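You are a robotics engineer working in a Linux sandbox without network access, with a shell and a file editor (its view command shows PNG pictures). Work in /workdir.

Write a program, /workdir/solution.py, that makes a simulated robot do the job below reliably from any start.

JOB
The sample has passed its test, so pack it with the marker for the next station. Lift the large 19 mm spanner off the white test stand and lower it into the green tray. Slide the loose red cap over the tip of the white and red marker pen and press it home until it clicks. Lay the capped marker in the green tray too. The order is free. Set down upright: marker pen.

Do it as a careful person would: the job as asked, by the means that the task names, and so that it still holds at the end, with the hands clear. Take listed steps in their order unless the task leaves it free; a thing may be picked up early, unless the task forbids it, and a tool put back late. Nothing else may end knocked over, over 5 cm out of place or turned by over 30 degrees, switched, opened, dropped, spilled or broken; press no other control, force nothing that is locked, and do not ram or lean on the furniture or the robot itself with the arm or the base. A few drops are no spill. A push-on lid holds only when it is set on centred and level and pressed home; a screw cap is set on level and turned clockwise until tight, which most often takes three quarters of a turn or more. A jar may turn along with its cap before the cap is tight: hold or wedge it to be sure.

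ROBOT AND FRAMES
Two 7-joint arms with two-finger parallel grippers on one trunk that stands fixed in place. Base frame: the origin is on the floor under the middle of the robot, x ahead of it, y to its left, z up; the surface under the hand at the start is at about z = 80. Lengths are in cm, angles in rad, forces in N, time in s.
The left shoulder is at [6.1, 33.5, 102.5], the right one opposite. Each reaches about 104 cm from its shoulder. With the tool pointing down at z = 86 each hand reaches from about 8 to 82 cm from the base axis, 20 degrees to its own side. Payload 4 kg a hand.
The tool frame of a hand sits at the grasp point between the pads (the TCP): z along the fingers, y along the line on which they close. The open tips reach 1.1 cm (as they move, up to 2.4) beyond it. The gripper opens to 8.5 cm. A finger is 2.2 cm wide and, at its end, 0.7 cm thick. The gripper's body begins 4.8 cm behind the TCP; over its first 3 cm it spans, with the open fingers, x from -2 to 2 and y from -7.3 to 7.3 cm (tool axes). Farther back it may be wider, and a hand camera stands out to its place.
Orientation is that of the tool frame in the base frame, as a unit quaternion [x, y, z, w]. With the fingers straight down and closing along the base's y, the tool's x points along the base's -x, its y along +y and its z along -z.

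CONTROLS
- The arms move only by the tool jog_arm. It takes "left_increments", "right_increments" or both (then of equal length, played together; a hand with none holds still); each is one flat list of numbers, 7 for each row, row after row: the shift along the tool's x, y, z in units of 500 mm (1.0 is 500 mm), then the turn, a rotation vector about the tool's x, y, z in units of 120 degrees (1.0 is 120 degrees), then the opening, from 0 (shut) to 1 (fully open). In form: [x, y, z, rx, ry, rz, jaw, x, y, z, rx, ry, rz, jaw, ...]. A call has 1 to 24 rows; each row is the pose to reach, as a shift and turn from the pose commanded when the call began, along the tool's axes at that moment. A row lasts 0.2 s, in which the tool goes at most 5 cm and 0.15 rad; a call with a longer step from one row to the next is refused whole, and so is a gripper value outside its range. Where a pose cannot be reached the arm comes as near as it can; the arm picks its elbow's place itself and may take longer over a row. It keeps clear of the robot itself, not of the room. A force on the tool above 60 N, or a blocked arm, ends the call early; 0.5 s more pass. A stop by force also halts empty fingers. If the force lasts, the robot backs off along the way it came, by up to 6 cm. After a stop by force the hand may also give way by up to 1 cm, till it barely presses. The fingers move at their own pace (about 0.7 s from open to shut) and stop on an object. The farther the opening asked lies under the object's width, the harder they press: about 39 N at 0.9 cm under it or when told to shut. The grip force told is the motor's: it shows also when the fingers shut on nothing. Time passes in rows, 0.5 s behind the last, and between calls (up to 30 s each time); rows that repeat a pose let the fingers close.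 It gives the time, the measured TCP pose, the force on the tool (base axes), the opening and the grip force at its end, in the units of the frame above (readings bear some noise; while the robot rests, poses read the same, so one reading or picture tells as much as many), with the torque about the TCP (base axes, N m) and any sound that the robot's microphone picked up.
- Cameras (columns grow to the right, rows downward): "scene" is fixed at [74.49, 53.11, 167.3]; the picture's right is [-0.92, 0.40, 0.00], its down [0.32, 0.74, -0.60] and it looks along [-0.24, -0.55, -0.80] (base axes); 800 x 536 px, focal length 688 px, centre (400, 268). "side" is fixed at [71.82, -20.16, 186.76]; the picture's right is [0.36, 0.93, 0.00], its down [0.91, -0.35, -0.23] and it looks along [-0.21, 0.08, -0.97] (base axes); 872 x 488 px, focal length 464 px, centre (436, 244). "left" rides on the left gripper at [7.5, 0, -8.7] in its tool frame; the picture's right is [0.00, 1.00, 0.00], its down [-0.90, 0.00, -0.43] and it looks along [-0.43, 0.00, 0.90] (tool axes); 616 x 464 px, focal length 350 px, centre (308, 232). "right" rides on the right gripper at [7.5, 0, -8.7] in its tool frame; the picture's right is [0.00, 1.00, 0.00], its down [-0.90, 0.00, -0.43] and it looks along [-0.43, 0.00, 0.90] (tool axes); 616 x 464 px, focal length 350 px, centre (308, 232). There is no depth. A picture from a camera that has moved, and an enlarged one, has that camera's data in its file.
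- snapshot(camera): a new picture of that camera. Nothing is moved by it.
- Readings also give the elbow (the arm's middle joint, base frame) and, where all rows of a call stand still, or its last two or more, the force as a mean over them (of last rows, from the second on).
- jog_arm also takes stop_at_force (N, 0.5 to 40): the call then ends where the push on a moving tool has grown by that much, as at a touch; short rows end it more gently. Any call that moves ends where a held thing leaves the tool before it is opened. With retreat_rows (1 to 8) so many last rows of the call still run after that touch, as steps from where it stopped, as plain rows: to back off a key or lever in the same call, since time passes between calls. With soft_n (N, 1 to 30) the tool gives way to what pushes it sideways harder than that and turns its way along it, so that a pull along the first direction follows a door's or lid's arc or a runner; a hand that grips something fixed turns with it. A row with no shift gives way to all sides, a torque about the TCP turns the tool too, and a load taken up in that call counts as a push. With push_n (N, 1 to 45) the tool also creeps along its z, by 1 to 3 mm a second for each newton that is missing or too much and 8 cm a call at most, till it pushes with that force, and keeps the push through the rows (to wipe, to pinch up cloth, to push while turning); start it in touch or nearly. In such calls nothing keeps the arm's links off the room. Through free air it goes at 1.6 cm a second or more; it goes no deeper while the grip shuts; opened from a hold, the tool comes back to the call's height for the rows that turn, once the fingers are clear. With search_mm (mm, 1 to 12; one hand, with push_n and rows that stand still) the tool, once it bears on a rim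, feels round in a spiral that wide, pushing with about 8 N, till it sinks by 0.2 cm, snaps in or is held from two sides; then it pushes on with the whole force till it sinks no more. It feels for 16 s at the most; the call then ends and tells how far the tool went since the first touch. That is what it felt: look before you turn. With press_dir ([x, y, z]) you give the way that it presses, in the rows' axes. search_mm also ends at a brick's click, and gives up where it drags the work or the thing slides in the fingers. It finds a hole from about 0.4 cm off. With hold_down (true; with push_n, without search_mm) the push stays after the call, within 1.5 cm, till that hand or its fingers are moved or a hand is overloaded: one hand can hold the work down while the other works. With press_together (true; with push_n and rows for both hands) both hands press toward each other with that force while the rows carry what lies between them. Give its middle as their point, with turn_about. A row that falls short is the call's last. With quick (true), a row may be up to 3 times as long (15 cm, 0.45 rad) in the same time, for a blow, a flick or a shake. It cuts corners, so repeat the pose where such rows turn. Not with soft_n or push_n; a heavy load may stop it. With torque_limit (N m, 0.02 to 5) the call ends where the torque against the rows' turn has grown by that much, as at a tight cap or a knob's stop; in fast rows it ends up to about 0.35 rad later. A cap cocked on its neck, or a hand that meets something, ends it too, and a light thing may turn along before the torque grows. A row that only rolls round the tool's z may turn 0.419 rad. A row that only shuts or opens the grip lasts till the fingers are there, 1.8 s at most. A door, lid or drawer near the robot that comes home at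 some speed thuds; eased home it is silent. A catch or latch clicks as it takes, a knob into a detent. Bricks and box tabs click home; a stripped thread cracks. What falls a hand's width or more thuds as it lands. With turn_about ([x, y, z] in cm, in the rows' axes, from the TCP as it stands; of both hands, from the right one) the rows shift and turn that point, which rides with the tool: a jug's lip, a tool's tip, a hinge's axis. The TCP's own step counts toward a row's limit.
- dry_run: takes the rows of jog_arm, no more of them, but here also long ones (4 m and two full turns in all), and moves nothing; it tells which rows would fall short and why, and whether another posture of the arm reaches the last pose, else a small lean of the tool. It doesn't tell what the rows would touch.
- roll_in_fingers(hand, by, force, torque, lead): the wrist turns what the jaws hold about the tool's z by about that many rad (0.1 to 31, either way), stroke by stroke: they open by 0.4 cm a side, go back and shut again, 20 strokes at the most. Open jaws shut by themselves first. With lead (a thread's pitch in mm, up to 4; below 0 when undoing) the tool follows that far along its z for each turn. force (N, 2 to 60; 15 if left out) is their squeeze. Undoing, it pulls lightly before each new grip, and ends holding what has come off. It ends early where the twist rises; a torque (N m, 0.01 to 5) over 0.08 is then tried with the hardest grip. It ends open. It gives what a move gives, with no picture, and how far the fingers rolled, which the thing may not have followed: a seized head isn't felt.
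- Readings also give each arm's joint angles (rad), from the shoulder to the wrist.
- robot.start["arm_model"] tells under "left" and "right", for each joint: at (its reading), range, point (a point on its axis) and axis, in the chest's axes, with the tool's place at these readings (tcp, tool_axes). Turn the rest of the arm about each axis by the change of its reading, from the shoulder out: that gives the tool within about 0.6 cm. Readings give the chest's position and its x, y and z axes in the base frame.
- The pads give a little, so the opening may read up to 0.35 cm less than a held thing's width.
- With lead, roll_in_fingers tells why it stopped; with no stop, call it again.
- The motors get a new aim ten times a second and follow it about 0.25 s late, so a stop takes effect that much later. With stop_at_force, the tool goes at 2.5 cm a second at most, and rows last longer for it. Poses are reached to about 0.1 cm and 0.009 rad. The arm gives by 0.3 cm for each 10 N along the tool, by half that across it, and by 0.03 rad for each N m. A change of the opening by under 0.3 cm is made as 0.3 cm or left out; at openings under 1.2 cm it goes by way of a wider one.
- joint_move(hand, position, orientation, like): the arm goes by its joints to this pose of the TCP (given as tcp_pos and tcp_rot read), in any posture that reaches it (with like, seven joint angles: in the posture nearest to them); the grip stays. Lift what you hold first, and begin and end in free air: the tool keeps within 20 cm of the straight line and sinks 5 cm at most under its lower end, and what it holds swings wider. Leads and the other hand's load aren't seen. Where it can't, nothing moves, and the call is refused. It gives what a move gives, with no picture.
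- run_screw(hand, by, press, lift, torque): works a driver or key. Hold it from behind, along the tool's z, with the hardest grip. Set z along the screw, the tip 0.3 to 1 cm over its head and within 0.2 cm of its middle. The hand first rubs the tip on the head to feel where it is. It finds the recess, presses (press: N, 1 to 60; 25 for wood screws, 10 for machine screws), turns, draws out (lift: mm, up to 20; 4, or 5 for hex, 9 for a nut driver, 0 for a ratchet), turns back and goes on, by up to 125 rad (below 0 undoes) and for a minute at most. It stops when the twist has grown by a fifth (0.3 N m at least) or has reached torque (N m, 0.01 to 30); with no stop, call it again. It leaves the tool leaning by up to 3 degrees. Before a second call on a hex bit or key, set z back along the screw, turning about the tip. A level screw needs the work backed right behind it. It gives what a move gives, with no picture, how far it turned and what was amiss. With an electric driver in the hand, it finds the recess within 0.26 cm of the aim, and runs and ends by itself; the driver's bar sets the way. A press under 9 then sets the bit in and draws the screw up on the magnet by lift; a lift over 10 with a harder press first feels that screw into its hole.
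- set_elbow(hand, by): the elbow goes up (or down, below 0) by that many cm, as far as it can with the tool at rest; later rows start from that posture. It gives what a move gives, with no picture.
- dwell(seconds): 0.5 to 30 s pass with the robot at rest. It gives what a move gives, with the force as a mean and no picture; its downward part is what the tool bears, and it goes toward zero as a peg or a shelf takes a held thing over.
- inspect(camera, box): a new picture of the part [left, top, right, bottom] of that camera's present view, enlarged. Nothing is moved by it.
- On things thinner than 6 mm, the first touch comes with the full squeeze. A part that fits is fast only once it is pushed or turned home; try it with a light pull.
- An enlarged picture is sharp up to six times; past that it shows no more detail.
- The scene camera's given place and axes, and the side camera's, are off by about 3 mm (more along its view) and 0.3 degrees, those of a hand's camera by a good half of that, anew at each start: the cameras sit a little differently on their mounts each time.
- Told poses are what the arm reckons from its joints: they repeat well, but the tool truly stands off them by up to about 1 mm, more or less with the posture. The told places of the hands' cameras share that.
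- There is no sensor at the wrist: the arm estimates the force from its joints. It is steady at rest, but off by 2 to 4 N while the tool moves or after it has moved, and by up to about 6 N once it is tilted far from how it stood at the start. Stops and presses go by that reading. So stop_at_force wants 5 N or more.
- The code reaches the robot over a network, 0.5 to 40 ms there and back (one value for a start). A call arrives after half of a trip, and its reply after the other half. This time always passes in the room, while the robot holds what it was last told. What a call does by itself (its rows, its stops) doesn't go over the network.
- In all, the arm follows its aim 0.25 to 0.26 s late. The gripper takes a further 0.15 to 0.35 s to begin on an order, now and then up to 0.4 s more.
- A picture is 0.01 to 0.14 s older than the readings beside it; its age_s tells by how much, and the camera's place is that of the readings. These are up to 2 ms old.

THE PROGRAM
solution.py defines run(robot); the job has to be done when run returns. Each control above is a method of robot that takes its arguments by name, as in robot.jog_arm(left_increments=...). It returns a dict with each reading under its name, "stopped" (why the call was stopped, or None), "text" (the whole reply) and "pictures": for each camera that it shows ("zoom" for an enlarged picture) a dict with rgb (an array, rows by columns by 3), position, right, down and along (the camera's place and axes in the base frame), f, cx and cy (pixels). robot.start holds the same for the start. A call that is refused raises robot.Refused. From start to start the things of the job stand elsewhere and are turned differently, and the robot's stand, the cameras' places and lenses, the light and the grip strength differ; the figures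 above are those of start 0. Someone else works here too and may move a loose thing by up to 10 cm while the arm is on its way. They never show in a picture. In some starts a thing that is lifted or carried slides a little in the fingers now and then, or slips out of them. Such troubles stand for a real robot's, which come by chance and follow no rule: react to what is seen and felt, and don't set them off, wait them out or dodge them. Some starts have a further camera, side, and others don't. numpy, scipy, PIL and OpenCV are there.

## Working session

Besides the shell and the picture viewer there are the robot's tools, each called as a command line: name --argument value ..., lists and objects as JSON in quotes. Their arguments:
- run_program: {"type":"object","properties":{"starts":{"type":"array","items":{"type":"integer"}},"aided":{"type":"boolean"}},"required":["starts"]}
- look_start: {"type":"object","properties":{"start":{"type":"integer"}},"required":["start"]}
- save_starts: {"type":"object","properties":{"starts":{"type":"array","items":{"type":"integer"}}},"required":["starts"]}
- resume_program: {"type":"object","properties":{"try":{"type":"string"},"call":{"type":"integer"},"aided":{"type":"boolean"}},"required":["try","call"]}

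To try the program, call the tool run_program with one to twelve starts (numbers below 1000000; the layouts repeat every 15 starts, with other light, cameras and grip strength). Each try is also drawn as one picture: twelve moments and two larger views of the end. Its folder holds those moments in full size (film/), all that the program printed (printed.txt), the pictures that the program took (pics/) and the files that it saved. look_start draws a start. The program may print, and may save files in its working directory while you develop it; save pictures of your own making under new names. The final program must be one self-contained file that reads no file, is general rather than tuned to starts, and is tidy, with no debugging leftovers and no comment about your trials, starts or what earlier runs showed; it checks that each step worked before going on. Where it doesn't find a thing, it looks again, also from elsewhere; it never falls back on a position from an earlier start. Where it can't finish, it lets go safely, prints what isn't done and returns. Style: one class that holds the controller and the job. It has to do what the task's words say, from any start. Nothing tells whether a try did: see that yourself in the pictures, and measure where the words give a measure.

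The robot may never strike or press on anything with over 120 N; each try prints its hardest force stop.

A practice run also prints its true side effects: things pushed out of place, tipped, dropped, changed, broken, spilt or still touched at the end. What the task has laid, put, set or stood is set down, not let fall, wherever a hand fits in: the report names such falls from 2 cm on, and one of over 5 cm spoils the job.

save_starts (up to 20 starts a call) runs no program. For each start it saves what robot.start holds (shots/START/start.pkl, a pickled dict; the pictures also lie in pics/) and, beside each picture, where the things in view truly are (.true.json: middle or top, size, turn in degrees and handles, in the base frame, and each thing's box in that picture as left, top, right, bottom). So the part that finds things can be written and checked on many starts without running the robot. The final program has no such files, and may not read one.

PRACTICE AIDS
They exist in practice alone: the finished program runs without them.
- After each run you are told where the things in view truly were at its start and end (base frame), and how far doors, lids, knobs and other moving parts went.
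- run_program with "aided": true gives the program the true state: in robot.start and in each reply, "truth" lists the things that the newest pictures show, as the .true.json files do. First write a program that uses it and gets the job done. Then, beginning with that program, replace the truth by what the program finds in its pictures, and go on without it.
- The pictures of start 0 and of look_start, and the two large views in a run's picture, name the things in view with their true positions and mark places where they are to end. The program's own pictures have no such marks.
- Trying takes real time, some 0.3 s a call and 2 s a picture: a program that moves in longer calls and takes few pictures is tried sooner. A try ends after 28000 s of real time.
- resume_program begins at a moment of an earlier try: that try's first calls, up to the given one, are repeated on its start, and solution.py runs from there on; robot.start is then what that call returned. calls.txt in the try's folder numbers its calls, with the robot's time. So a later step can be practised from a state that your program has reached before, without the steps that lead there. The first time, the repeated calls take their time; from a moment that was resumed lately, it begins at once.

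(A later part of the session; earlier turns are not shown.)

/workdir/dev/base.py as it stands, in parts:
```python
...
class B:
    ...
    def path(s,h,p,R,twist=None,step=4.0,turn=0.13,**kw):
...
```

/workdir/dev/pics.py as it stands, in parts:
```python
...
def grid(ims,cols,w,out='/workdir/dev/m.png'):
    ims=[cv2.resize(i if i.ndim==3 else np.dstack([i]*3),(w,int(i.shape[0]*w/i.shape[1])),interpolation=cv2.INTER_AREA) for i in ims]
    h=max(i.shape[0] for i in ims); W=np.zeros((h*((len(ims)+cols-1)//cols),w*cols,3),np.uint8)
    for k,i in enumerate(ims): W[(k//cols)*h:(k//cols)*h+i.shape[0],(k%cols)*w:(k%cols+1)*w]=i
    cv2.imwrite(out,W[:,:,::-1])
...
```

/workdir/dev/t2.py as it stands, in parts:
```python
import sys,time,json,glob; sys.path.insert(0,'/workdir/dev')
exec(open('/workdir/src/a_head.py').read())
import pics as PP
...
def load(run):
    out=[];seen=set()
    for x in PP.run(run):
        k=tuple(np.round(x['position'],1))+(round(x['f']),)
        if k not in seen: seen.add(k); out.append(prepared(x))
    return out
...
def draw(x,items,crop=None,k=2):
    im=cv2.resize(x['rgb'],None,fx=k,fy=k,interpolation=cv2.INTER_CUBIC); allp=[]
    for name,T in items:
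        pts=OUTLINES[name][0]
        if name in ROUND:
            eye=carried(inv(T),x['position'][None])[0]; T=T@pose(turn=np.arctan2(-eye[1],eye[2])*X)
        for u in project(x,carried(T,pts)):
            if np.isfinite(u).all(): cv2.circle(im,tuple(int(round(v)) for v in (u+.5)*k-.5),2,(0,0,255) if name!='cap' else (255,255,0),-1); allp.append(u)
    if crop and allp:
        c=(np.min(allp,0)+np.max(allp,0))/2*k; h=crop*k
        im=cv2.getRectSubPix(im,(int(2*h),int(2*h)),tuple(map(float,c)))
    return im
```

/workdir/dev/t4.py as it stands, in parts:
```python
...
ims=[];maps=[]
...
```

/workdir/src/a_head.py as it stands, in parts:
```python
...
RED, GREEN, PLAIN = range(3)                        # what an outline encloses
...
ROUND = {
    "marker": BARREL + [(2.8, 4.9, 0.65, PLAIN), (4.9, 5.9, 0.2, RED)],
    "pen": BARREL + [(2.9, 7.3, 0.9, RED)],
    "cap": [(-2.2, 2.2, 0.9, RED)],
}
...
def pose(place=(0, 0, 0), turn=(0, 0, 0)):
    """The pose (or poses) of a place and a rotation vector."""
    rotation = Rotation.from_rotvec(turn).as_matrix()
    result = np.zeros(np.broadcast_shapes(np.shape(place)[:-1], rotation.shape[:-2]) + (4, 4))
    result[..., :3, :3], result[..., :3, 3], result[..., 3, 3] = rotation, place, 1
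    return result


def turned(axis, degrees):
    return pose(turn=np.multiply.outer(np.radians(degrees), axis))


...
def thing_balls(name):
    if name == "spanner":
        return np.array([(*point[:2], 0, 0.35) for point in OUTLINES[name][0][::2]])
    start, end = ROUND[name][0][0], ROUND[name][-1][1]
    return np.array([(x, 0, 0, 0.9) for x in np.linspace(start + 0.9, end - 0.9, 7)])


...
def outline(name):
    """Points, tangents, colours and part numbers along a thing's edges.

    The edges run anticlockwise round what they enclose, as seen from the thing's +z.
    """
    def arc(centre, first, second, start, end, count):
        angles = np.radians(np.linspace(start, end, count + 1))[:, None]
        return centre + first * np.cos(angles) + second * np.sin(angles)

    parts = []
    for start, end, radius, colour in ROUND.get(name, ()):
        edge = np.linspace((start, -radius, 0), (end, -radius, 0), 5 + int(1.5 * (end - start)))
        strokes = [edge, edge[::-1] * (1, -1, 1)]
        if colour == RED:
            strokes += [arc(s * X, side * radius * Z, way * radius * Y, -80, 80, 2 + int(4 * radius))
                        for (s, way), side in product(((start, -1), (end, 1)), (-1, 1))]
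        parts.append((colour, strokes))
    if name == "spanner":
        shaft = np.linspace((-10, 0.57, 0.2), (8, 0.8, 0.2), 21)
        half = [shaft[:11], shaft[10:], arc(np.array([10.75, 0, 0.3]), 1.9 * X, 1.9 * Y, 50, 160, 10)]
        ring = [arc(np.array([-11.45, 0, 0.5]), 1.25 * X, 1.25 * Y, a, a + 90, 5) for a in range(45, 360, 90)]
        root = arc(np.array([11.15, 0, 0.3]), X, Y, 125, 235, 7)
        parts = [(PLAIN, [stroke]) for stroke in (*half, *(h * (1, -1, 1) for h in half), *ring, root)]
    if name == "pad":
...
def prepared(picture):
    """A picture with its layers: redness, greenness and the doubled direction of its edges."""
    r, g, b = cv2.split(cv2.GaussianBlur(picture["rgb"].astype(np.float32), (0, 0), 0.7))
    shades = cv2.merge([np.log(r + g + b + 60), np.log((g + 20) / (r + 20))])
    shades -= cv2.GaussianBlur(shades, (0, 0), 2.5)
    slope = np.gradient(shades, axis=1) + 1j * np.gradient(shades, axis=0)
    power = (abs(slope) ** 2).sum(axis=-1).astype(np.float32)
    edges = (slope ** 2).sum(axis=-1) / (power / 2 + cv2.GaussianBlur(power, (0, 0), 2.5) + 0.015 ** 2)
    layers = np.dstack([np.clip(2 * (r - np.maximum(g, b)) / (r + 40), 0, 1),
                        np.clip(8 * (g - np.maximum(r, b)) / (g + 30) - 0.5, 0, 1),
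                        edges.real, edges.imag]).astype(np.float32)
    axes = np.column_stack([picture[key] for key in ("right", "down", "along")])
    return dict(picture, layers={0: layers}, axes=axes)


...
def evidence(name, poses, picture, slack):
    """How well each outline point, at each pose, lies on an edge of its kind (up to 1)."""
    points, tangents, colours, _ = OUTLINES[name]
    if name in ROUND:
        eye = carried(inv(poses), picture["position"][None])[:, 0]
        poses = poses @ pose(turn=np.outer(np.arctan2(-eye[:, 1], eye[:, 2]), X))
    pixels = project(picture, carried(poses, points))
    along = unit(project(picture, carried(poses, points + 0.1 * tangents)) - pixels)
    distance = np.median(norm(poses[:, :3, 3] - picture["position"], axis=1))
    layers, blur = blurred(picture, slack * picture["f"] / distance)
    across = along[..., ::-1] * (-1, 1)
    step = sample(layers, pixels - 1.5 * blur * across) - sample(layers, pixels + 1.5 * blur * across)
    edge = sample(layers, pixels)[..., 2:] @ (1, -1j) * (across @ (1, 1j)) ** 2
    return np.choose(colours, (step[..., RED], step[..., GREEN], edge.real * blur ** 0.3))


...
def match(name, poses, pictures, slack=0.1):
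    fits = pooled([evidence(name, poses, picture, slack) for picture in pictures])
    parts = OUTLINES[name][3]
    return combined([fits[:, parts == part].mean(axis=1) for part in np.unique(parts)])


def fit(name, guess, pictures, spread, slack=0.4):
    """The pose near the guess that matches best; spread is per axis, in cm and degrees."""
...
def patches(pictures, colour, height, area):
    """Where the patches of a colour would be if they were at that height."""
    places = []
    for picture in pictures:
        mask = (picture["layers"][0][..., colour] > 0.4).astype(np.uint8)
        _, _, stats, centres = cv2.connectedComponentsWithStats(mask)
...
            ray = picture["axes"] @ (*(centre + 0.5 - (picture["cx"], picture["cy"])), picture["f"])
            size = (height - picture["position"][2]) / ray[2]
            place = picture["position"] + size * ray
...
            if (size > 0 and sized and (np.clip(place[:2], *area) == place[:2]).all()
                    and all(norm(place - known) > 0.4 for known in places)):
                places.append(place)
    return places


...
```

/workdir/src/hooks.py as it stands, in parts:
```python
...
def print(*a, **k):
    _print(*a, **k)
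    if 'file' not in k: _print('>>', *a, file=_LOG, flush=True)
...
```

```bash
cd /workdir; cat >> dev/t2.py <<'EOF'
def pic(run,n): return prepared(PP.load(glob.glob(f'/workdir/runs/{run}/pics/{n:03d}_*.png')[0]))
EOF
cat > dev/t3.py <<'EOF'
import sys; sys.path.insert(0,'/workdir/dev')
from t2 import *
r='010_start0'
T=pose((61.9,-6.9,80.9)); F=pose((61.74,-6.85,82.4)); ims=[]
for n in (35,36,37):
    x=pic(r,n); print(n,x['rgb'].shape,x['f'],np.round([match('marker',t[None],[x],.15)[0] for t in (T,F)],2)); 
    ims.append(draw(x,[('marker',T)],150))
x=pic(r,36); ims.append(draw(x,[('marker',F)],150))
x=pic(r,53); ims.append(draw(x,[],2)[200:900,266:966]); x=pic(r,54); ims.append(draw(x,[],2)[0:700,266:966])
PP.grid(ims,3,500)
EOF
python3 dev/t3.py
```

```text
35 (536, 800, 3) 1423.4 [0.03 0.35]
36 (464, 616, 3) 350.1 [0.24 0.19]
37 (488, 872, 3) 1307.9 [0.07 0.09]
```

View /workdir/dev/m.png

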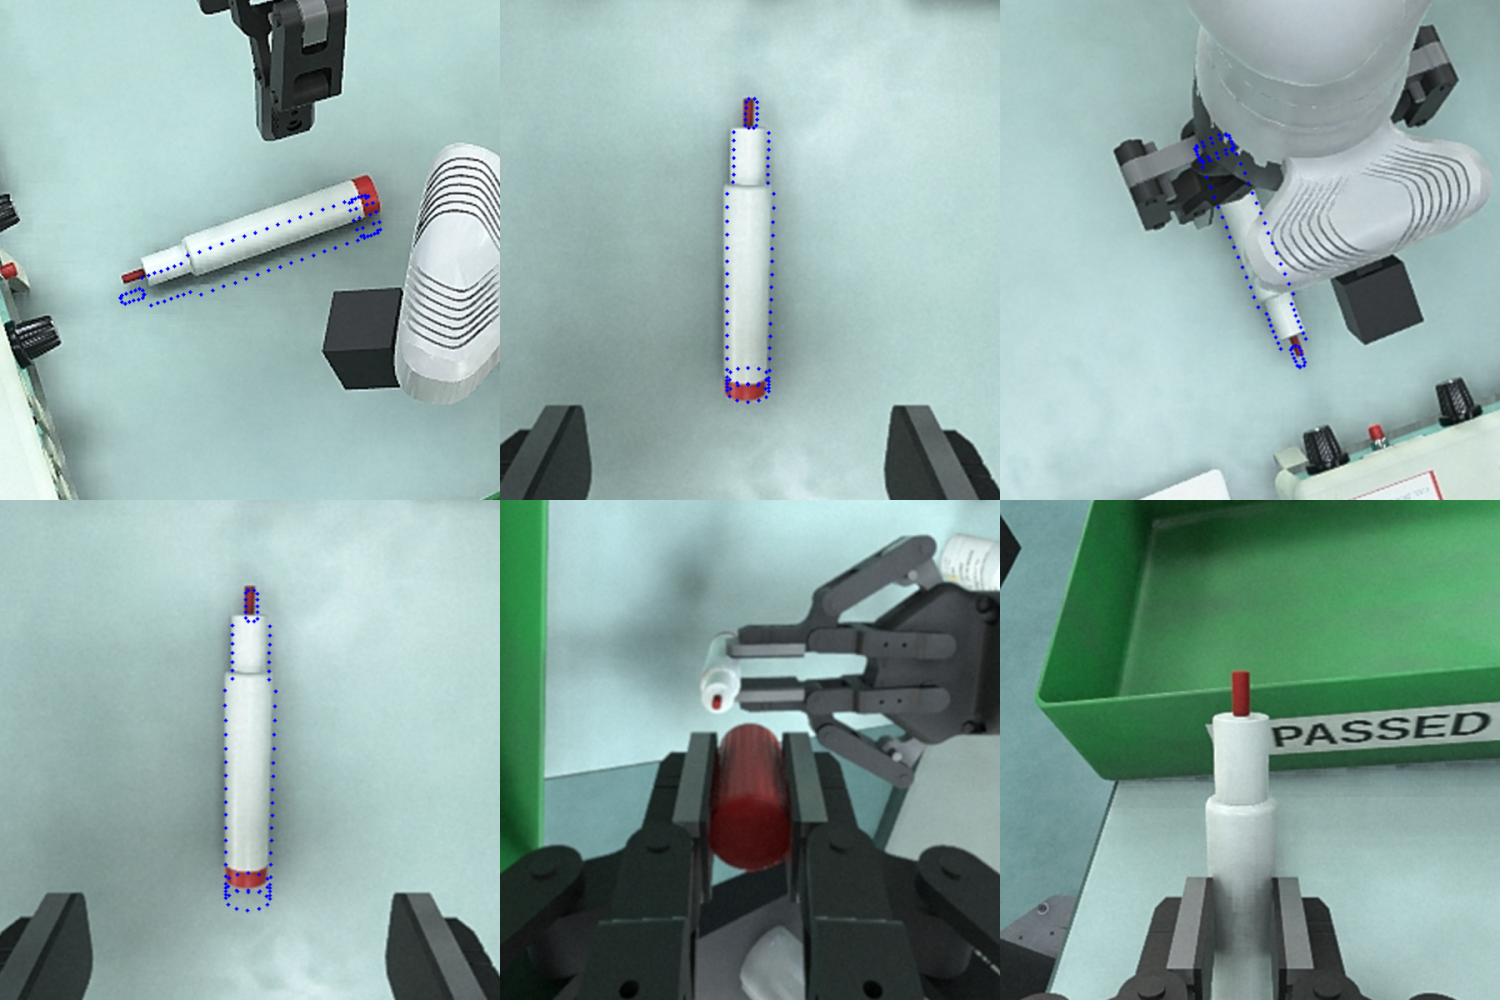

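```bash
cd /workdir; python3 - <<'EOF'
s=open('src/a_head.py').read()
s=s.replace('''    """Points, tangents, colours and part numbers along a thing's edges.

    The edges run anticlockwise round what they enclose, as seen from the thing's +z.
    """''','''    """Points, tangents, colours and part numbers along a thing's edges.

    The edges run anticlockwise round what they enclose, as seen from the thing's +z.
    Of the rims of a round thing, only the half on that side is given.
    """''')
s=s.replace('''            strokes += [arc(s * X, side * radius * Z, way * radius * Y, -80, 80, 2 + int(4 * radius))
                        for (s, way), side in product(((start, -1), (end, 1)), (-1, 1))]''','''            strokes += [arc(s * X, radius * Z, way * radius * Y, -75, 75, 2 + int(7 * radius))
                        for s, way in ((start, -1), (end, 1))]''')
s=s.replace('''        poses = poses @ pose(turn=np.outer(np.arctan2(-eye[:, 1], eye[:, 2]), X))
    pixels''','''        poses = poses @ pose(turn=np.outer(np.arctan2(-eye[:, 1], eye[:, 2]), X))
        # An end that faces the camera is bounded by the far half of its rim.
        first, last = ROUND[name][0][0], ROUND[name][-1][1]
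        facing = np.isclose(points[:, 0], np.clip(eye[:, :1], first, last))
        mirror = np.where(facing[..., None], (1, 1, -1), 1)
        points, tangents = points * mirror, tangents * mirror
    pixels''')
open('src/a_head.py','w').write(s)
s=open('dev/t2.py').read()
s=s.replace("T=T@pose(turn=np.arctan2(-eye[1],eye[2])*X)","T=T@pose(turn=np.arctan2(-eye[1],eye[2])*X); pts=pts*np.where(np.isclose(pts[:,0],np.clip(eye[0],ROUND[name][0][0],ROUND[name][-1][1]))[:,None],(1,1,-1),1)")
open('dev/t2.py','w').write(s)
EOF
cat > dev/t3.py <<'EOF'
import sys; sys.path.insert(0,'/workdir/dev')
from t2 import *
ims=[]
def tool_of(x):
    A=np.array([[0,1,0],[-.9,0,-.436],[-.436,0,.9]]).T; A/=norm(A,axis=0)
    R=x['axes']@A.T; T=np.eye(4); T[:3,:3]=R; T[:3,3]=x['position']-R@(7.5,0,-8.7); return T
def G(x,z,e): return pose((x,0,z))@turned(Y,-e)
cases=[('004_start0',26,'cap',G(0,2.0,-90)),('004_start0',34,'cap',G(0,2.0,-90)),('010_start0',53,'cap',G(-.13,1.29,-80.1)),('010_start0',57,'cap',G(-.13,1.29,-80.1)),('004_start0',14,'marker',G(.9,1.65,0)),('010_start0',54,'marker',G(0,2.6,4.9))]
for r,n,name,g in cases:
    x=pic(r,n); T=tool_of(x)
    for size in (.25,.7,1.4):
        f=fit(name,T@g,[x],(size,.15,size/2,0,8*size,.4),size/2); h=inv(T)@f
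        print(r,n,name,size,np.round(h[:3,3],2),'pitch %.1f'%np.degrees(np.arctan2(h[2,0],h[0,0])),'%.2f'%match(name,f[None],[x])[0],'true',g[:3,3],'%.1f'%np.degrees(np.arctan2(g[2,0],g[0,0])))
        if size==.7: ims.append(draw(x,[(name,f)],90 if name=='cap' else 190,4 if name=='cap' else 2))
PP.grid(ims,3,500)
EOF
python3 dev/t3.py
```

```text
004_start0 26 cap 0.25 [ 0.03 -0.    2.05] pitch -85.9 0.49 true [0. 0. 2.] -90.0
004_start0 26 cap 0.7 [ 0.06 -0.    2.  ] pitch -85.5 0.49 true [0. 0. 2.] -90.0
004_start0 26 cap 1.4 [ 0.07 -0.    1.99] pitch -85.4 0.49 true [0. 0. 2.] -90.0
004_start0 34 cap 0.25 [ 0.17 -0.    1.88] pitch -85.7 0.49 true [0. 0. 2.] -90.0
004_start0 34 cap 0.7 [ 0.25 -0.    1.76] pitch -84.6 0.49 true [0. 0. 2.] -90.0
004_start0 34 cap 1.4 [ 0.26 -0.    1.75] pitch -84.4 0.49 true [0. 0. 2.] -90.0
010_start0 53 cap 0.25 [-0.18 -0.01  1.52] pitch -78.2 0.29 true [-0.13  0.    1.29] -80.1
010_start0 53 cap 0.7 [-0.67 -0.    1.13] pitch -57.2 0.30 true [-0.13  0.    1.29] -80.1
010_start0 53 cap 1.4 [-0.68  0.    1.14] pitch -57.0 0.30 true [-0.13  0.    1.29] -80.1
010_start0 57 cap 0.25 [-0.08  0.01  1.43] pitch -77.5 0.36 true [-0.13  0.    1.29] -80.1
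010_start0 57 cap 0.7 [-0.41 -0.01  0.99] pitch -58.9 0.36 true [-0.13  0.    1.29] -80.1
010_start0 57 cap 1.4 [-0.38 -0.    0.95] pitch -58.5 0.36 true [-0.13  0.    1.29] -80.1
004_start0 14 marker 0.25 [ 0.82 -0.2   1.68] pitch 0.4 0.30 true [0.9  0.   1.65] 0.0
004_start0 14 marker 0.7 [ 0.82 -0.2   1.7 ] pitch 0.6 0.30 true [0.9  0.   1.65] 0.0
004_start0 14 marker 1.4 [ 0.83 -0.2   1.68] pitch 0.4 0.30 true [0.9  0.   1.65] 0.0
010_start0 54 marker 0.25 [-0.06 -0.21  2.66] pitch 5.3 0.31 true [0.  0.  2.6] 4.9
010_start0 54 marker 0.7 [-0.07 -0.21  2.69] pitch 5.6 0.31 true [0.  0.  2.6] 4.9
010_start0 54 marker 1.4 [-0.07 -0.21  2.7 ] pitch 5.7 0.31 true [0.  0.  2.6] 4.9
```

View /workdir/dev/m.png

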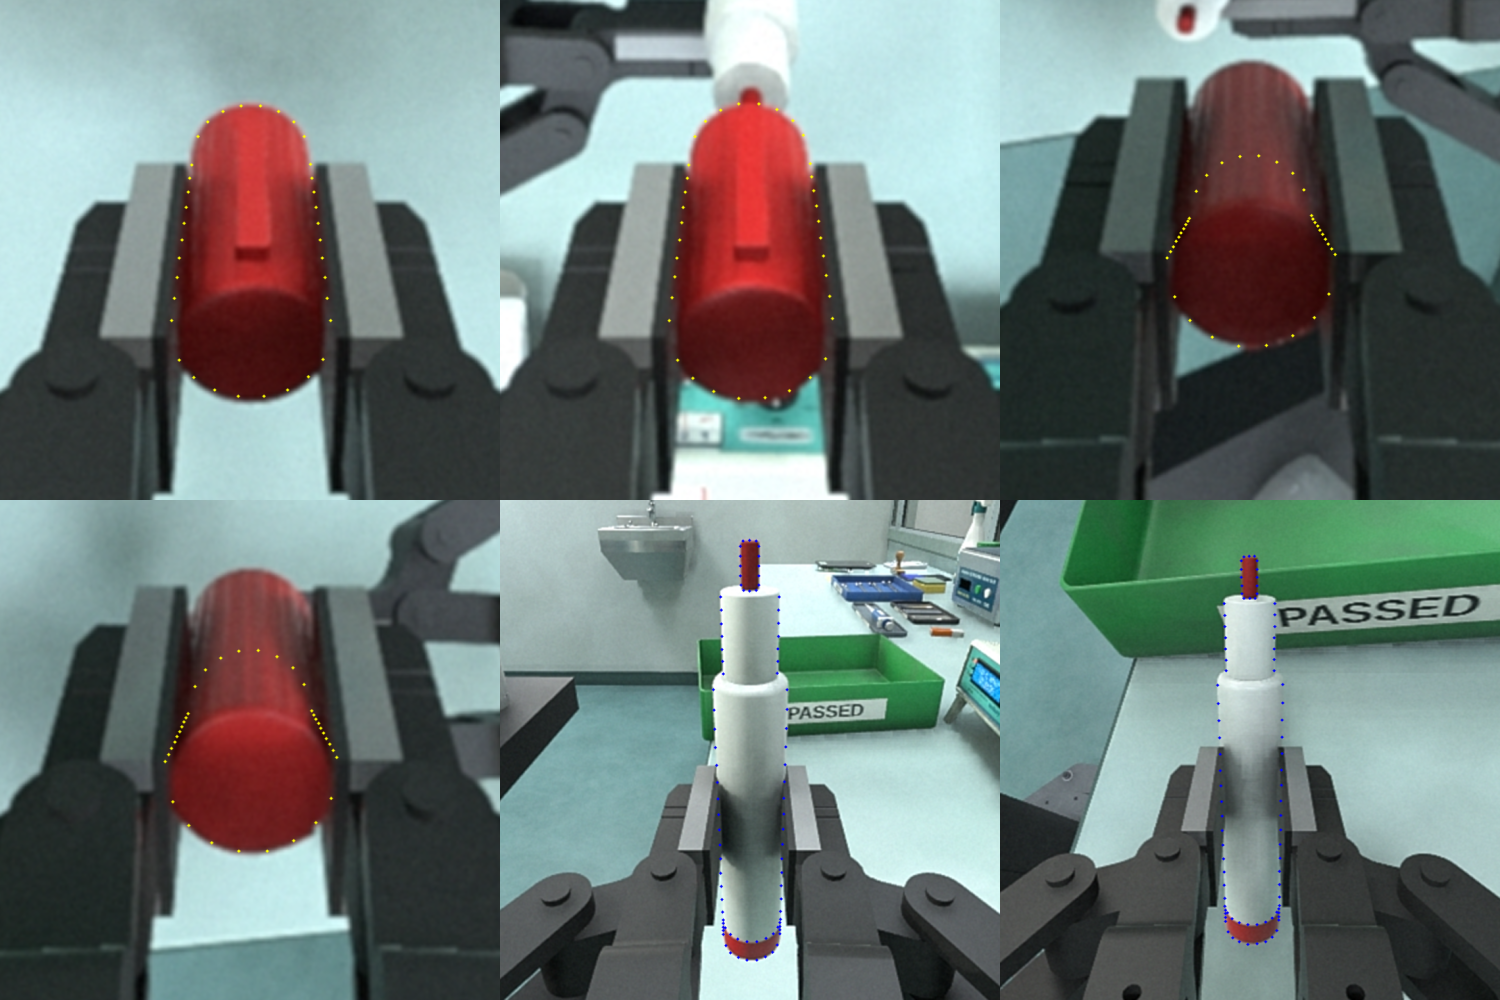

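```bash
cd /workdir; python3 - <<'EOF'
s=open('src/a_head.py').read()
i=s.index('        strokes = [edge, edge[::-1]'); j=s.index('    if name == "spanner":\n        shaft')
s=s[:i]+'''        sides = [edge, edge[::-1] * (1, -1, 1)]
        rim = 0.94 * radius
        rims = [arc(s * X, rim * Z, way * rim * Y, -70, 70, 2 + int(7 * radius))
                for s, way in ((start, -1), (end, 1)) if colour == RED]
        groups = [[stroke] for stroke in sides + rims] if rims and end - start > 2 else [sides + rims]
        parts += [(colour, strokes) for strokes in groups]
'''+s[j:]
s=s.replace("np.clip(2 * (r - np.maximum(g, b)) / (r + 40), 0, 1)","np.clip(3.5 * (r - np.maximum(g, b)) / (r + 40) - 0.1, 0, 1)")
s=s.replace('[..., colour] > 0.4)','[..., colour] > 0.5)')
open('src/a_head.py','w').write(s)
EOF
python3 dev/t3.py
```

```text
004_start0 26 cap 0.25 [0.25 0.   1.74] pitch -86.3 0.54 true [0. 0. 2.] -90.0
004_start0 26 cap 0.7 [0.31 0.   1.68] pitch -85.7 0.54 true [0. 0. 2.] -90.0
004_start0 26 cap 1.4 [0.33 0.   1.65] pitch -85.5 0.54 true [0. 0. 2.] -90.0
004_start0 34 cap 0.25 [ 0.33 -0.    1.66] pitch -86.7 0.52 true [0. 0. 2.] -90.0
004_start0 34 cap 0.7 [ 0.44 -0.    1.5 ] pitch -85.5 0.52 true [0. 0. 2.] -90.0
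004_start0 34 cap 1.4 [ 0.47 -0.    1.47] pitch -85.2 0.56 true [0. 0. 2.] -90.0
010_start0 53 cap 0.25 [-0.1  -0.    1.38] pitch -79.3 0.41 true [-0.13  0.    1.29] -80.1
010_start0 53 cap 0.7 [-0.07 -0.    1.36] pitch -79.2 0.41 true [-0.13  0.    1.29] -80.1
010_start0 53 cap 1.4 [-0.04 -0.    1.32] pitch -78.9 0.41 true [-0.13  0.    1.29] -80.1
010_start0 57 cap 0.25 [0.07 0.01 1.24] pitch -78.5 0.47 true [-0.13  0.    1.29] -80.1
010_start0 57 cap 0.7 [0.09 0.01 1.2 ] pitch -78.3 0.52 true [-0.13  0.    1.29] -80.1
010_start0 57 cap 1.4 [0.09 0.01 1.2 ] pitch -78.3 0.52 true [-0.13  0.    1.29] -80.1
004_start0 14 marker 0.25 [ 0.83 -0.2   1.63] pitch 0.7 0.33 true [0.9  0.   1.65] 0.0
004_start0 14 marker 0.7 [ 0.83 -0.2   1.64] pitch 0.7 0.33 true [0.9  0.   1.65] 0.0
004_start0 14 marker 1.4 [ 0.83 -0.2   1.63] pitch 0.7 0.33 true [0.9  0.   1.65] 0.0
010_start0 54 marker 0.25 [-0.06 -0.21  2.62] pitch 5.4 0.34 true [0.  0.  2.6] 4.9
010_start0 54 marker 0.7 [-0.06 -0.21  2.64] pitch 5.8 0.34 true [0.  0.  2.6] 4.9
010_start0 54 marker 1.4 [-0.05 -0.21  2.64] pitch 5.8 0.34 true [0.  0.  2.6] 4.9
```

```bash
cd /workdir; cat src/a_head.py
```

```text
"""Cap the marker and pack it, with the spanner, into the green tray.

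Lengths are in cm. A pose is a 4 x 4 matrix. A thing's x axis is its long one: toward
the marker's tip, the cap's closed end or the spanner's open jaw. The capped marker is
called the pen.
"""
from itertools import product

import cv2
import numpy as np
from numpy.linalg import inv, norm
from scipy import fft, ndimage
from scipy.spatial.distance import cdist
from scipy.spatial.transform import Rotation

X, Y, Z = np.eye(3)
BENCH = 80.0
AREA = np.array([[30.0, -65.0], [100.0, 75.0]])     # the part of the room that is searched
CLUTTER = 11                                        # how tall unknown things are taken to be
MARGIN = 1.5                                        # room that is kept round a moving hand
SIDE = {"left": 1, "right": -1}
OTHER = {"left": "right", "right": "left"}
OPEN = 8.5
UPPER_ARM, FOREARM, HAND = 42.1, 31.4, 31.0

RED, GREEN, PLAIN = range(3)                        # what an outline encloses
# Round things as cylinders along x: from, to, radius, colour.
BARREL = [(-5.9, -5.1, 0.9, RED), (-5.1, 2.8, 0.9, PLAIN)]
ROUND = {
    "marker": BARREL + [(2.8, 4.9, 0.65, PLAIN), (4.9, 5.9, 0.2, RED)],
    "pen": BARREL + [(2.9, 7.3, 0.9, RED)],
    "cap": [(-2.2, 2.2, 0.9, RED)],
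}
CAP_AT_NIB, CAP_HOME = 8.1, 5.1                     # places of the cap along the marker
LYING = {"marker": 0.9, "pen": 0.9, "cap": 0.9, "spanner": 0.5}     # height of the long axis
TRAY = np.array([13.5, 10.0, 6.0])                  # half length, half width, height
TRAY_WALL, TRAY_FLOOR = 0.3, 0.4
PAD_RADIUS, PAD_HEIGHT = 3.05, 1.4                  # the test stand's rubber pad
# The test stand's measuring head and post, as balls, from the top of the pad.
STAND = np.array([(0.7, -1.6, 11, 1.6), (0.7, -1.9, 13, 1.9), (5, -1.3, 18.5, 3.8), (5, -1, 13, 2.5),
                  (9, 0, 13.5, 2.5), (13, 1.5, 13.5, 2.5), *((17, 2.8, z, 3) for z in range(7, 30, 4))])
SEEN = {"marker": 0.13, "pen": 0.15, "cap": 0.17, "spanner": 0.14, "tray": 0.2}    # least match


def unit(v):
    return v / np.maximum(norm(v, axis=-1, keepdims=True), 1e-9)


def pose(place=(0, 0, 0), turn=(0, 0, 0)):
    """The pose (or poses) of a place and a rotation vector."""
    rotation = Rotation.from_rotvec(turn).as_matrix()
    result = np.zeros(np.broadcast_shapes(np.shape(place)[:-1], rotation.shape[:-2]) + (4, 4))
    result[..., :3, :3], result[..., :3, 3], result[..., 3, 3] = rotation, place, 1
    return result


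def turned(axis, degrees):
    return pose(turn=np.multiply.outer(np.radians(degrees), axis))


def carried(poses, points):
    """Points given in the frame of each pose, in the frame that the poses are given in."""
    return points @ np.swapaxes(poses[..., :3, :3], -1, -2) + poses[..., None, :3, 3]


def raised(poses, height):
    return pose((0, 0, height)) @ poses


def backed(tools, distance):
    return tools @ pose((0, 0, -distance))


def gap_between(a, b):
    """The distance and the angle in degrees between poses."""
    change = inv(a) @ b
    cosine = (np.trace(change, axis1=-2, axis2=-1) - 2) / 2
    return norm(change[..., :3, 3], axis=-1), np.degrees(np.arccos(np.clip(cosine, -1, 1)))


def swing(start, end):
    """The shortest turn from one direction to another, as a rotation vector."""
    axis = np.cross(start, end)
    return unit(axis) * np.arctan2(norm(axis), start @ end)


def stands(thing):
    return thing[2, 0] > 0.8


def hand_balls(opening):
    """The gripper, its camera and the wrist as balls (x, y, z, radius) in the tool's frame."""
    tip, half = finger_tip(opening), opening / 2
    finger = [(x, half + 0.35, tip - z, 0.45) for x in (-0.65, 0.65) for z in (0.45, 1.8, 3.2)]
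    finger += [(0, half + 1.2, tip - 4.8, 1.4), (0, 3.2 + 0.6 * half, tip - 6.6, 1.4),
               (0, 4.8 + 0.25 * half, -6.5, 1.5), (0, 3.4, -8.5, 2.0), (6, 2.2, -15.5, 3.0)]
    body = [(0, 0, -8.5, 3.6), (0, 0, -12, 3.9), (-4.2, 0, -9.2, 2.0), (-4.2, 0, -11.5, 2.0),
            (8, 0, -10, 2.4), *((0, 0, -z, 4.7) for z in range(16, 35, 4))]
    return np.vstack([finger, np.multiply(finger, (1, -1, 1, 1)), body])


def finger_tip(opening):
    return 2.4 - 1.3 * (opening / OPEN) ** 2


def thing_balls(name):
    if name == "spanner":
        return np.array([(*point[:2], 0, 0.35) for point in OUTLINES[name][0][::2]])
    start, end = ROUND[name][0][0], ROUND[name][-1][1]
    return np.array([(x, 0, 0, 0.9) for x in np.linspace(start + 0.9, end - 0.9, 7)])


def project(picture, points):
    """Pixel places of points; not a number behind the camera."""
    local = (points - picture["position"]) @ picture["axes"]
    scale = picture["f"] / np.where(local[..., 2:] > 1, local[..., 2:], np.nan)
    return local[..., :2] * scale + (picture["cx"] - 0.5, picture["cy"] - 0.5)


def sample(image, pixels):
    """The image's values at a 2-D array of pixel places; not a number outside it."""
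    pixels = np.nan_to_num(pixels, nan=-9).astype(np.float32)
    return cv2.remap(image, pixels, None, cv2.INTER_LINEAR, borderValue=(np.nan,) * 4)


def outline(name):
    """Points, tangents, colours and part numbers along a thing's edges.

    The edges run anticlockwise round what they enclose, as seen from the thing's +z.
    Of the rims of a round thing, only the half on that side is given.
    """
    def arc(centre, first, second, start, end, count):
        angles = np.radians(np.linspace(start, end, count + 1))[:, None]
        return centre + first * np.cos(angles) + second * np.sin(angles)

    parts = []
    for start, end, radius, colour in ROUND.get(name, ()):
        edge = np.linspace((start, -radius, 0), (end, -radius, 0), 5 + int(1.5 * (end - start)))
        sides = [edge, edge[::-1] * (1, -1, 1)]
        rim = 0.94 * radius
        rims = [arc(s * X, rim * Z, way * rim * Y, -70, 70, 2 + int(7 * radius))
                for s, way in ((start, -1), (end, 1)) if colour == RED]
        groups = [[stroke] for stroke in sides + rims] if rims and end - start > 2 else [sides + rims]
        parts += [(colour, strokes) for strokes in groups]
    if name == "spanner":
        shaft = np.linspace((-10, 0.57, 0.2), (8, 0.8, 0.2), 21)
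        half = [shaft[:11], shaft[10:], arc(np.array([10.75, 0, 0.3]), 1.9 * X, 1.9 * Y, 50, 160, 10)]
        ring = [arc(np.array([-11.45, 0, 0.5]), 1.25 * X, 1.25 * Y, a, a + 90, 5) for a in range(45, 360, 90)]
        root = arc(np.array([11.15, 0, 0.3]), X, Y, 125, 235, 7)
        parts = [(PLAIN, [stroke]) for stroke in (*half, *(h * (1, -1, 1) for h in half), *ring, root)]
    if name == "pad":
        parts = [(PLAIN, [arc(0, PAD_RADIUS * X, PAD_RADIUS * Y, a, a + 90, 10)]) for a in range(0, 360, 90)]
    if name == "tray":
        corners = np.array([(1, 1), (-1, 1), (-1, -1), (1, -1)]) * TRAY[:2]
        parts = [(GREEN, [np.linspace((*corners[i - 1], z), (*corners[i], z), 13) for z in (0, TRAY[2])])
                 for i in range(4)]
    rows = [((a + b) / 2, unit(b - a), colour, number)
            for number, (colour, strokes) in enumerate(parts)
            for stroke in strokes for a, b in zip(stroke, stroke[1:])]
    return [np.array(column) for column in zip(*rows)]


OUTLINES = {name: outline(name) for name in (*LYING, "pad", "tray")}


def prepared(picture):
    """A picture with its layers: redness, greenness and the doubled direction of its edges."""
    r, g, b = cv2.split(cv2.GaussianBlur(picture["rgb"].astype(np.float32), (0, 0), 0.7))
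    shades = cv2.merge([np.log(r + g + b + 60), np.log((g + 20) / (r + 20))])
    shades -= cv2.GaussianBlur(shades, (0, 0), 2.5)
    slope = np.gradient(shades, axis=1) + 1j * np.gradient(shades, axis=0)
    power = (abs(slope) ** 2).sum(axis=-1).astype(np.float32)
    edges = (slope ** 2).sum(axis=-1) / (power / 2 + cv2.GaussianBlur(power, (0, 0), 2.5) + 0.015 ** 2)
    layers = np.dstack([np.clip(3.5 * (r - np.maximum(g, b)) / (r + 40) - 0.1, 0, 1),
                        np.clip(8 * (g - np.maximum(r, b)) / (g + 30) - 0.5, 0, 1),
                        edges.real, edges.imag]).astype(np.float32)
    axes = np.column_stack([picture[key] for key in ("right", "down", "along")])
    return dict(picture, layers={0: layers}, axes=axes)


def blurred(picture, pixels):
    """The picture's layers blurred by about so many pixels, and the blur that was used."""
    blur = 2.0 ** np.clip(np.round(np.log2(pixels)), 0, 5)
    if blur not in picture["layers"]:
        picture["layers"][blur] = cv2.GaussianBlur(picture["layers"][0], (0, 0), blur)
    return picture["layers"][blur], blur


def evidence(name, poses, picture, slack):
    """How well each outline point, at each pose, lies on an edge of its kind (up to 1)."""
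    points, tangents, colours, _ = OUTLINES[name]
    if name in ROUND:
        eye = carried(inv(poses), picture["position"][None])[:, 0]
        poses = poses @ pose(turn=np.outer(np.arctan2(-eye[:, 1], eye[:, 2]), X))
        # An end that faces the camera is bounded by the far half of its rim.
        first, last = ROUND[name][0][0], ROUND[name][-1][1]
        facing = np.isclose(points[:, 0], np.clip(eye[:, :1], first, last))
        mirror = np.where(facing[..., None], (1, 1, -1), 1)
        points, tangents = points * mirror, tangents * mirror
    pixels = project(picture, carried(poses, points))
    along = unit(project(picture, carried(poses, points + 0.1 * tangents)) - pixels)
    distance = np.median(norm(poses[:, :3, 3] - picture["position"], axis=1))
    layers, blur = blurred(picture, slack * picture["f"] / distance)
    across = along[..., ::-1] * (-1, 1)
    step = sample(layers, pixels - 1.5 * blur * across) - sample(layers, pixels + 1.5 * blur * across)
    edge = sample(layers, pixels)[..., 2:] @ (1, -1j) * (across @ (1, 1j)) ** 2
    return np.choose(colours, (step[..., RED], step[..., GREEN], edge.real * blur ** 0.3))


def pooled(views):
    """The mean over the views that show a point, counting for less where they are few."""
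    return np.nansum(views, axis=0) / (np.isfinite(views).sum(axis=0) + 0.5)


def combined(parts):
    """One score from those of a thing's parts, which is high only where all are seen."""
    return np.exp(np.mean([np.log(np.maximum(part, 0) + 0.03) for part in parts], axis=0)) - 0.03


def match(name, poses, pictures, slack=0.1):
    fits = pooled([evidence(name, poses, picture, slack) for picture in pictures])
    parts = OUTLINES[name][3]
    return combined([fits[:, parts == part].mean(axis=1) for part in np.unique(parts)])


def fit(name, guess, pictures, spread, slack=0.4):
    """The pose near the guess that matches best; spread is per axis, in cm and degrees."""
    random = np.random.default_rng(0)
    spread = np.array(spread) * np.repeat((1, np.pi / 180), 3)
    mean, cover = np.zeros(6), np.eye(6)
    for step in np.geomspace(slack, 0.05, 14):
        draws = random.multivariate_normal(mean, cover, 160)
        scores = match(name, guess @ pose(*np.hsplit(draws * spread, 2)), pictures, step)
        best = draws[np.argsort(0.0005 * (draws ** 2).sum(axis=1) - scores)[:20]]
        cover = 0.3 * cover + 0.7 * (best - mean).T @ (best - mean) / len(best)
        mean = best.mean(axis=0)
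    return guess @ pose(*np.hsplit(mean * spread, 2))


def level_grid(cell, height, area=AREA):
    axes = [np.arange(low, high, cell) for low, high in area.T]
    return np.stack(np.meshgrid(*axes, height, indexing="ij"), axis=-1)


def patches(pictures, colour, height, area):
    """Where the patches of a colour would be if they were at that height."""
    places = []
    for picture in pictures:
        mask = (picture["layers"][0][..., colour] > 0.5).astype(np.uint8)
        _, _, stats, centres = cv2.connectedComponentsWithStats(mask)
        for count, centre in zip(stats[1:, cv2.CC_STAT_AREA], centres[1:]):
            ray = picture["axes"] @ (*(centre + 0.5 - (picture["cx"], picture["cy"])), picture["f"])
            size = (height - picture["position"][2]) / ray[2]
            place = picture["position"] + size * ray
            sized = 0.15 < count * size ** 2 < 30 if colour == RED else count * size ** 2 > 60
            if (size > 0 and sized and (np.clip(place[:2], *area) == place[:2]).all()
                    and all(norm(place - known) > 0.4 for known in places)):
                places.append(place)
    return places


def spanner_guesses(pictures, height, area, cell=0.4):
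    """The level poses at that height where the edges of all pictures best form a spanner."""
    grid = level_grid(cell, height, area)[:, :, 0]
    views = []
    for picture in pictures:
        pixels = project(picture, grid)
        layers, _ = blurred(picture, 0.15 * picture["f"] / max(picture["position"][2] - height, 5))
        edges = sample(layers, pixels)[..., 2:] @ (1, 1j)
        normal = np.sqrt(edges).conj()
        slope = [(normal * (np.gradient(pixels, axis=i) @ (1, 1j))).real for i in (0, 1)]
        views.append(abs(edges) * np.exp(2j * np.arctan2(slope[1], slope[0])))
    size = [fft.next_fast_len(n) for n in grid.shape[:2]]
    spectrum = fft.fft2(pooled(views).astype(np.complex64), size)
    points, tangents, _, parts = OUTLINES["spanner"]
    headings = np.arange(0, 360, 3)
    scores = []
    for spin in np.exp(1j * np.radians(headings)):
        places = np.round(points @ (1, 1j, 0) * spin / cell)
        stencils = np.zeros((parts.max() + 1, *size), np.complex64)
        np.add.at(stencils, (parts, places.real.astype(int), places.imag.astype(int)),
                  -(tangents @ (1, 1j, 0) * spin) ** 2 / np.bincount(parts)[parts])
        scores.append(combined(fft.ifft2(spectrum * fft.fft2(stencils).conj()).real))
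    scores = np.array(scores)[:, :len(grid), :grid.shape[1]]
    best = scores.max(axis=0)
    peaks = np.argwhere(best == ndimage.maximum_filter(best, 9))
    peaks = peaks[np.argsort(-best[tuple(peaks.T)])[:6]]
    return [pose(grid[i, j]) @ turned(Z, headings[scores[:, i, j].argmax()]) for i, j in peaks]


def guesses(name, pictures, area):
    """Poses in the area at which the pictures may show the thing."""
    if name == "spanner":
        return [guess for height in (0.8, 2.5, 4.2, 5.9)
                for guess in spanner_guesses(pictures, BENCH + height, area)]
    if name == "tray":
        return [pose((*place[:2], BENCH)) @ turned(Z, heading) for heading in range(0, 180, 15)
                for place in patches(pictures, GREEN, BENCH + TRAY[2] / 2, area)]
    found = []
    headings = turned(Z, np.arange(0, 360, 15 if name == "cap" else 5))
    for start, end, _, colour in ROUND[name]:
        if colour == RED:
            middle = pose((-(start + end) / 2, 0, 0))
            for height in (1.0, 2.8, 4.6):
                for place in patches(pictures, RED, BENCH + height, area):
                    found.extend(pose(place) @ headings @ middle)
            for place in patches(pictures, RED, BENCH + (start + end) / 2 - ROUND[name][0][0], area):
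                found.append(pose(place) @ turned(Y, -90) @ middle)
    return found


def bare_pixels(picture, seeds):
    """Which pixels show the bare bench: those joined to the seeds by an even, like colour."""
    shades = np.log(cv2.GaussianBlur(picture["rgb"].astype(np.float32), (0, 0), 1.2) + 20)
    pixels = project(picture, seeds[None])
    seen = np.isfinite(sample(shades, pixels)[0, :, 0])
    if seen.sum() < 30:
        return np.zeros(shades.shape[:2], bool)
    at = tuple(np.round(pixels[0, seen]).astype(int).T[::-1])
    shades -= np.median(shades[at], axis=0)
    light = shades.mean(axis=-1)
    slope = np.hypot(*np.gradient(light - cv2.GaussianBlur(light, (0, 0), 4)))
    like = (norm(shades - light[..., None], axis=-1) < 0.06) & (light > -0.7) & (slope < 0.008)
    labels, _ = ndimage.label(ndimage.binary_opening(like, iterations=2))
    seeded = np.bincount(labels[at], minlength=labels.max() + 1) >= 0.08 * seen.sum()
    return ndimage.binary_dilation(seeded[labels] & (labels > 0), iterations=2)


def seen_through(pictures, masks, points):
    """Whether at least two of the pictures have their mask behind each point of a grid."""
    rows = points.reshape(len(points), -1, 3)
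    votes = sum(sample(mask.astype(np.float32), project(picture, rows)) > 0.5
                for picture, mask in zip(pictures, masks))
    return votes.reshape(points.shape[:-1]) >= 2
```

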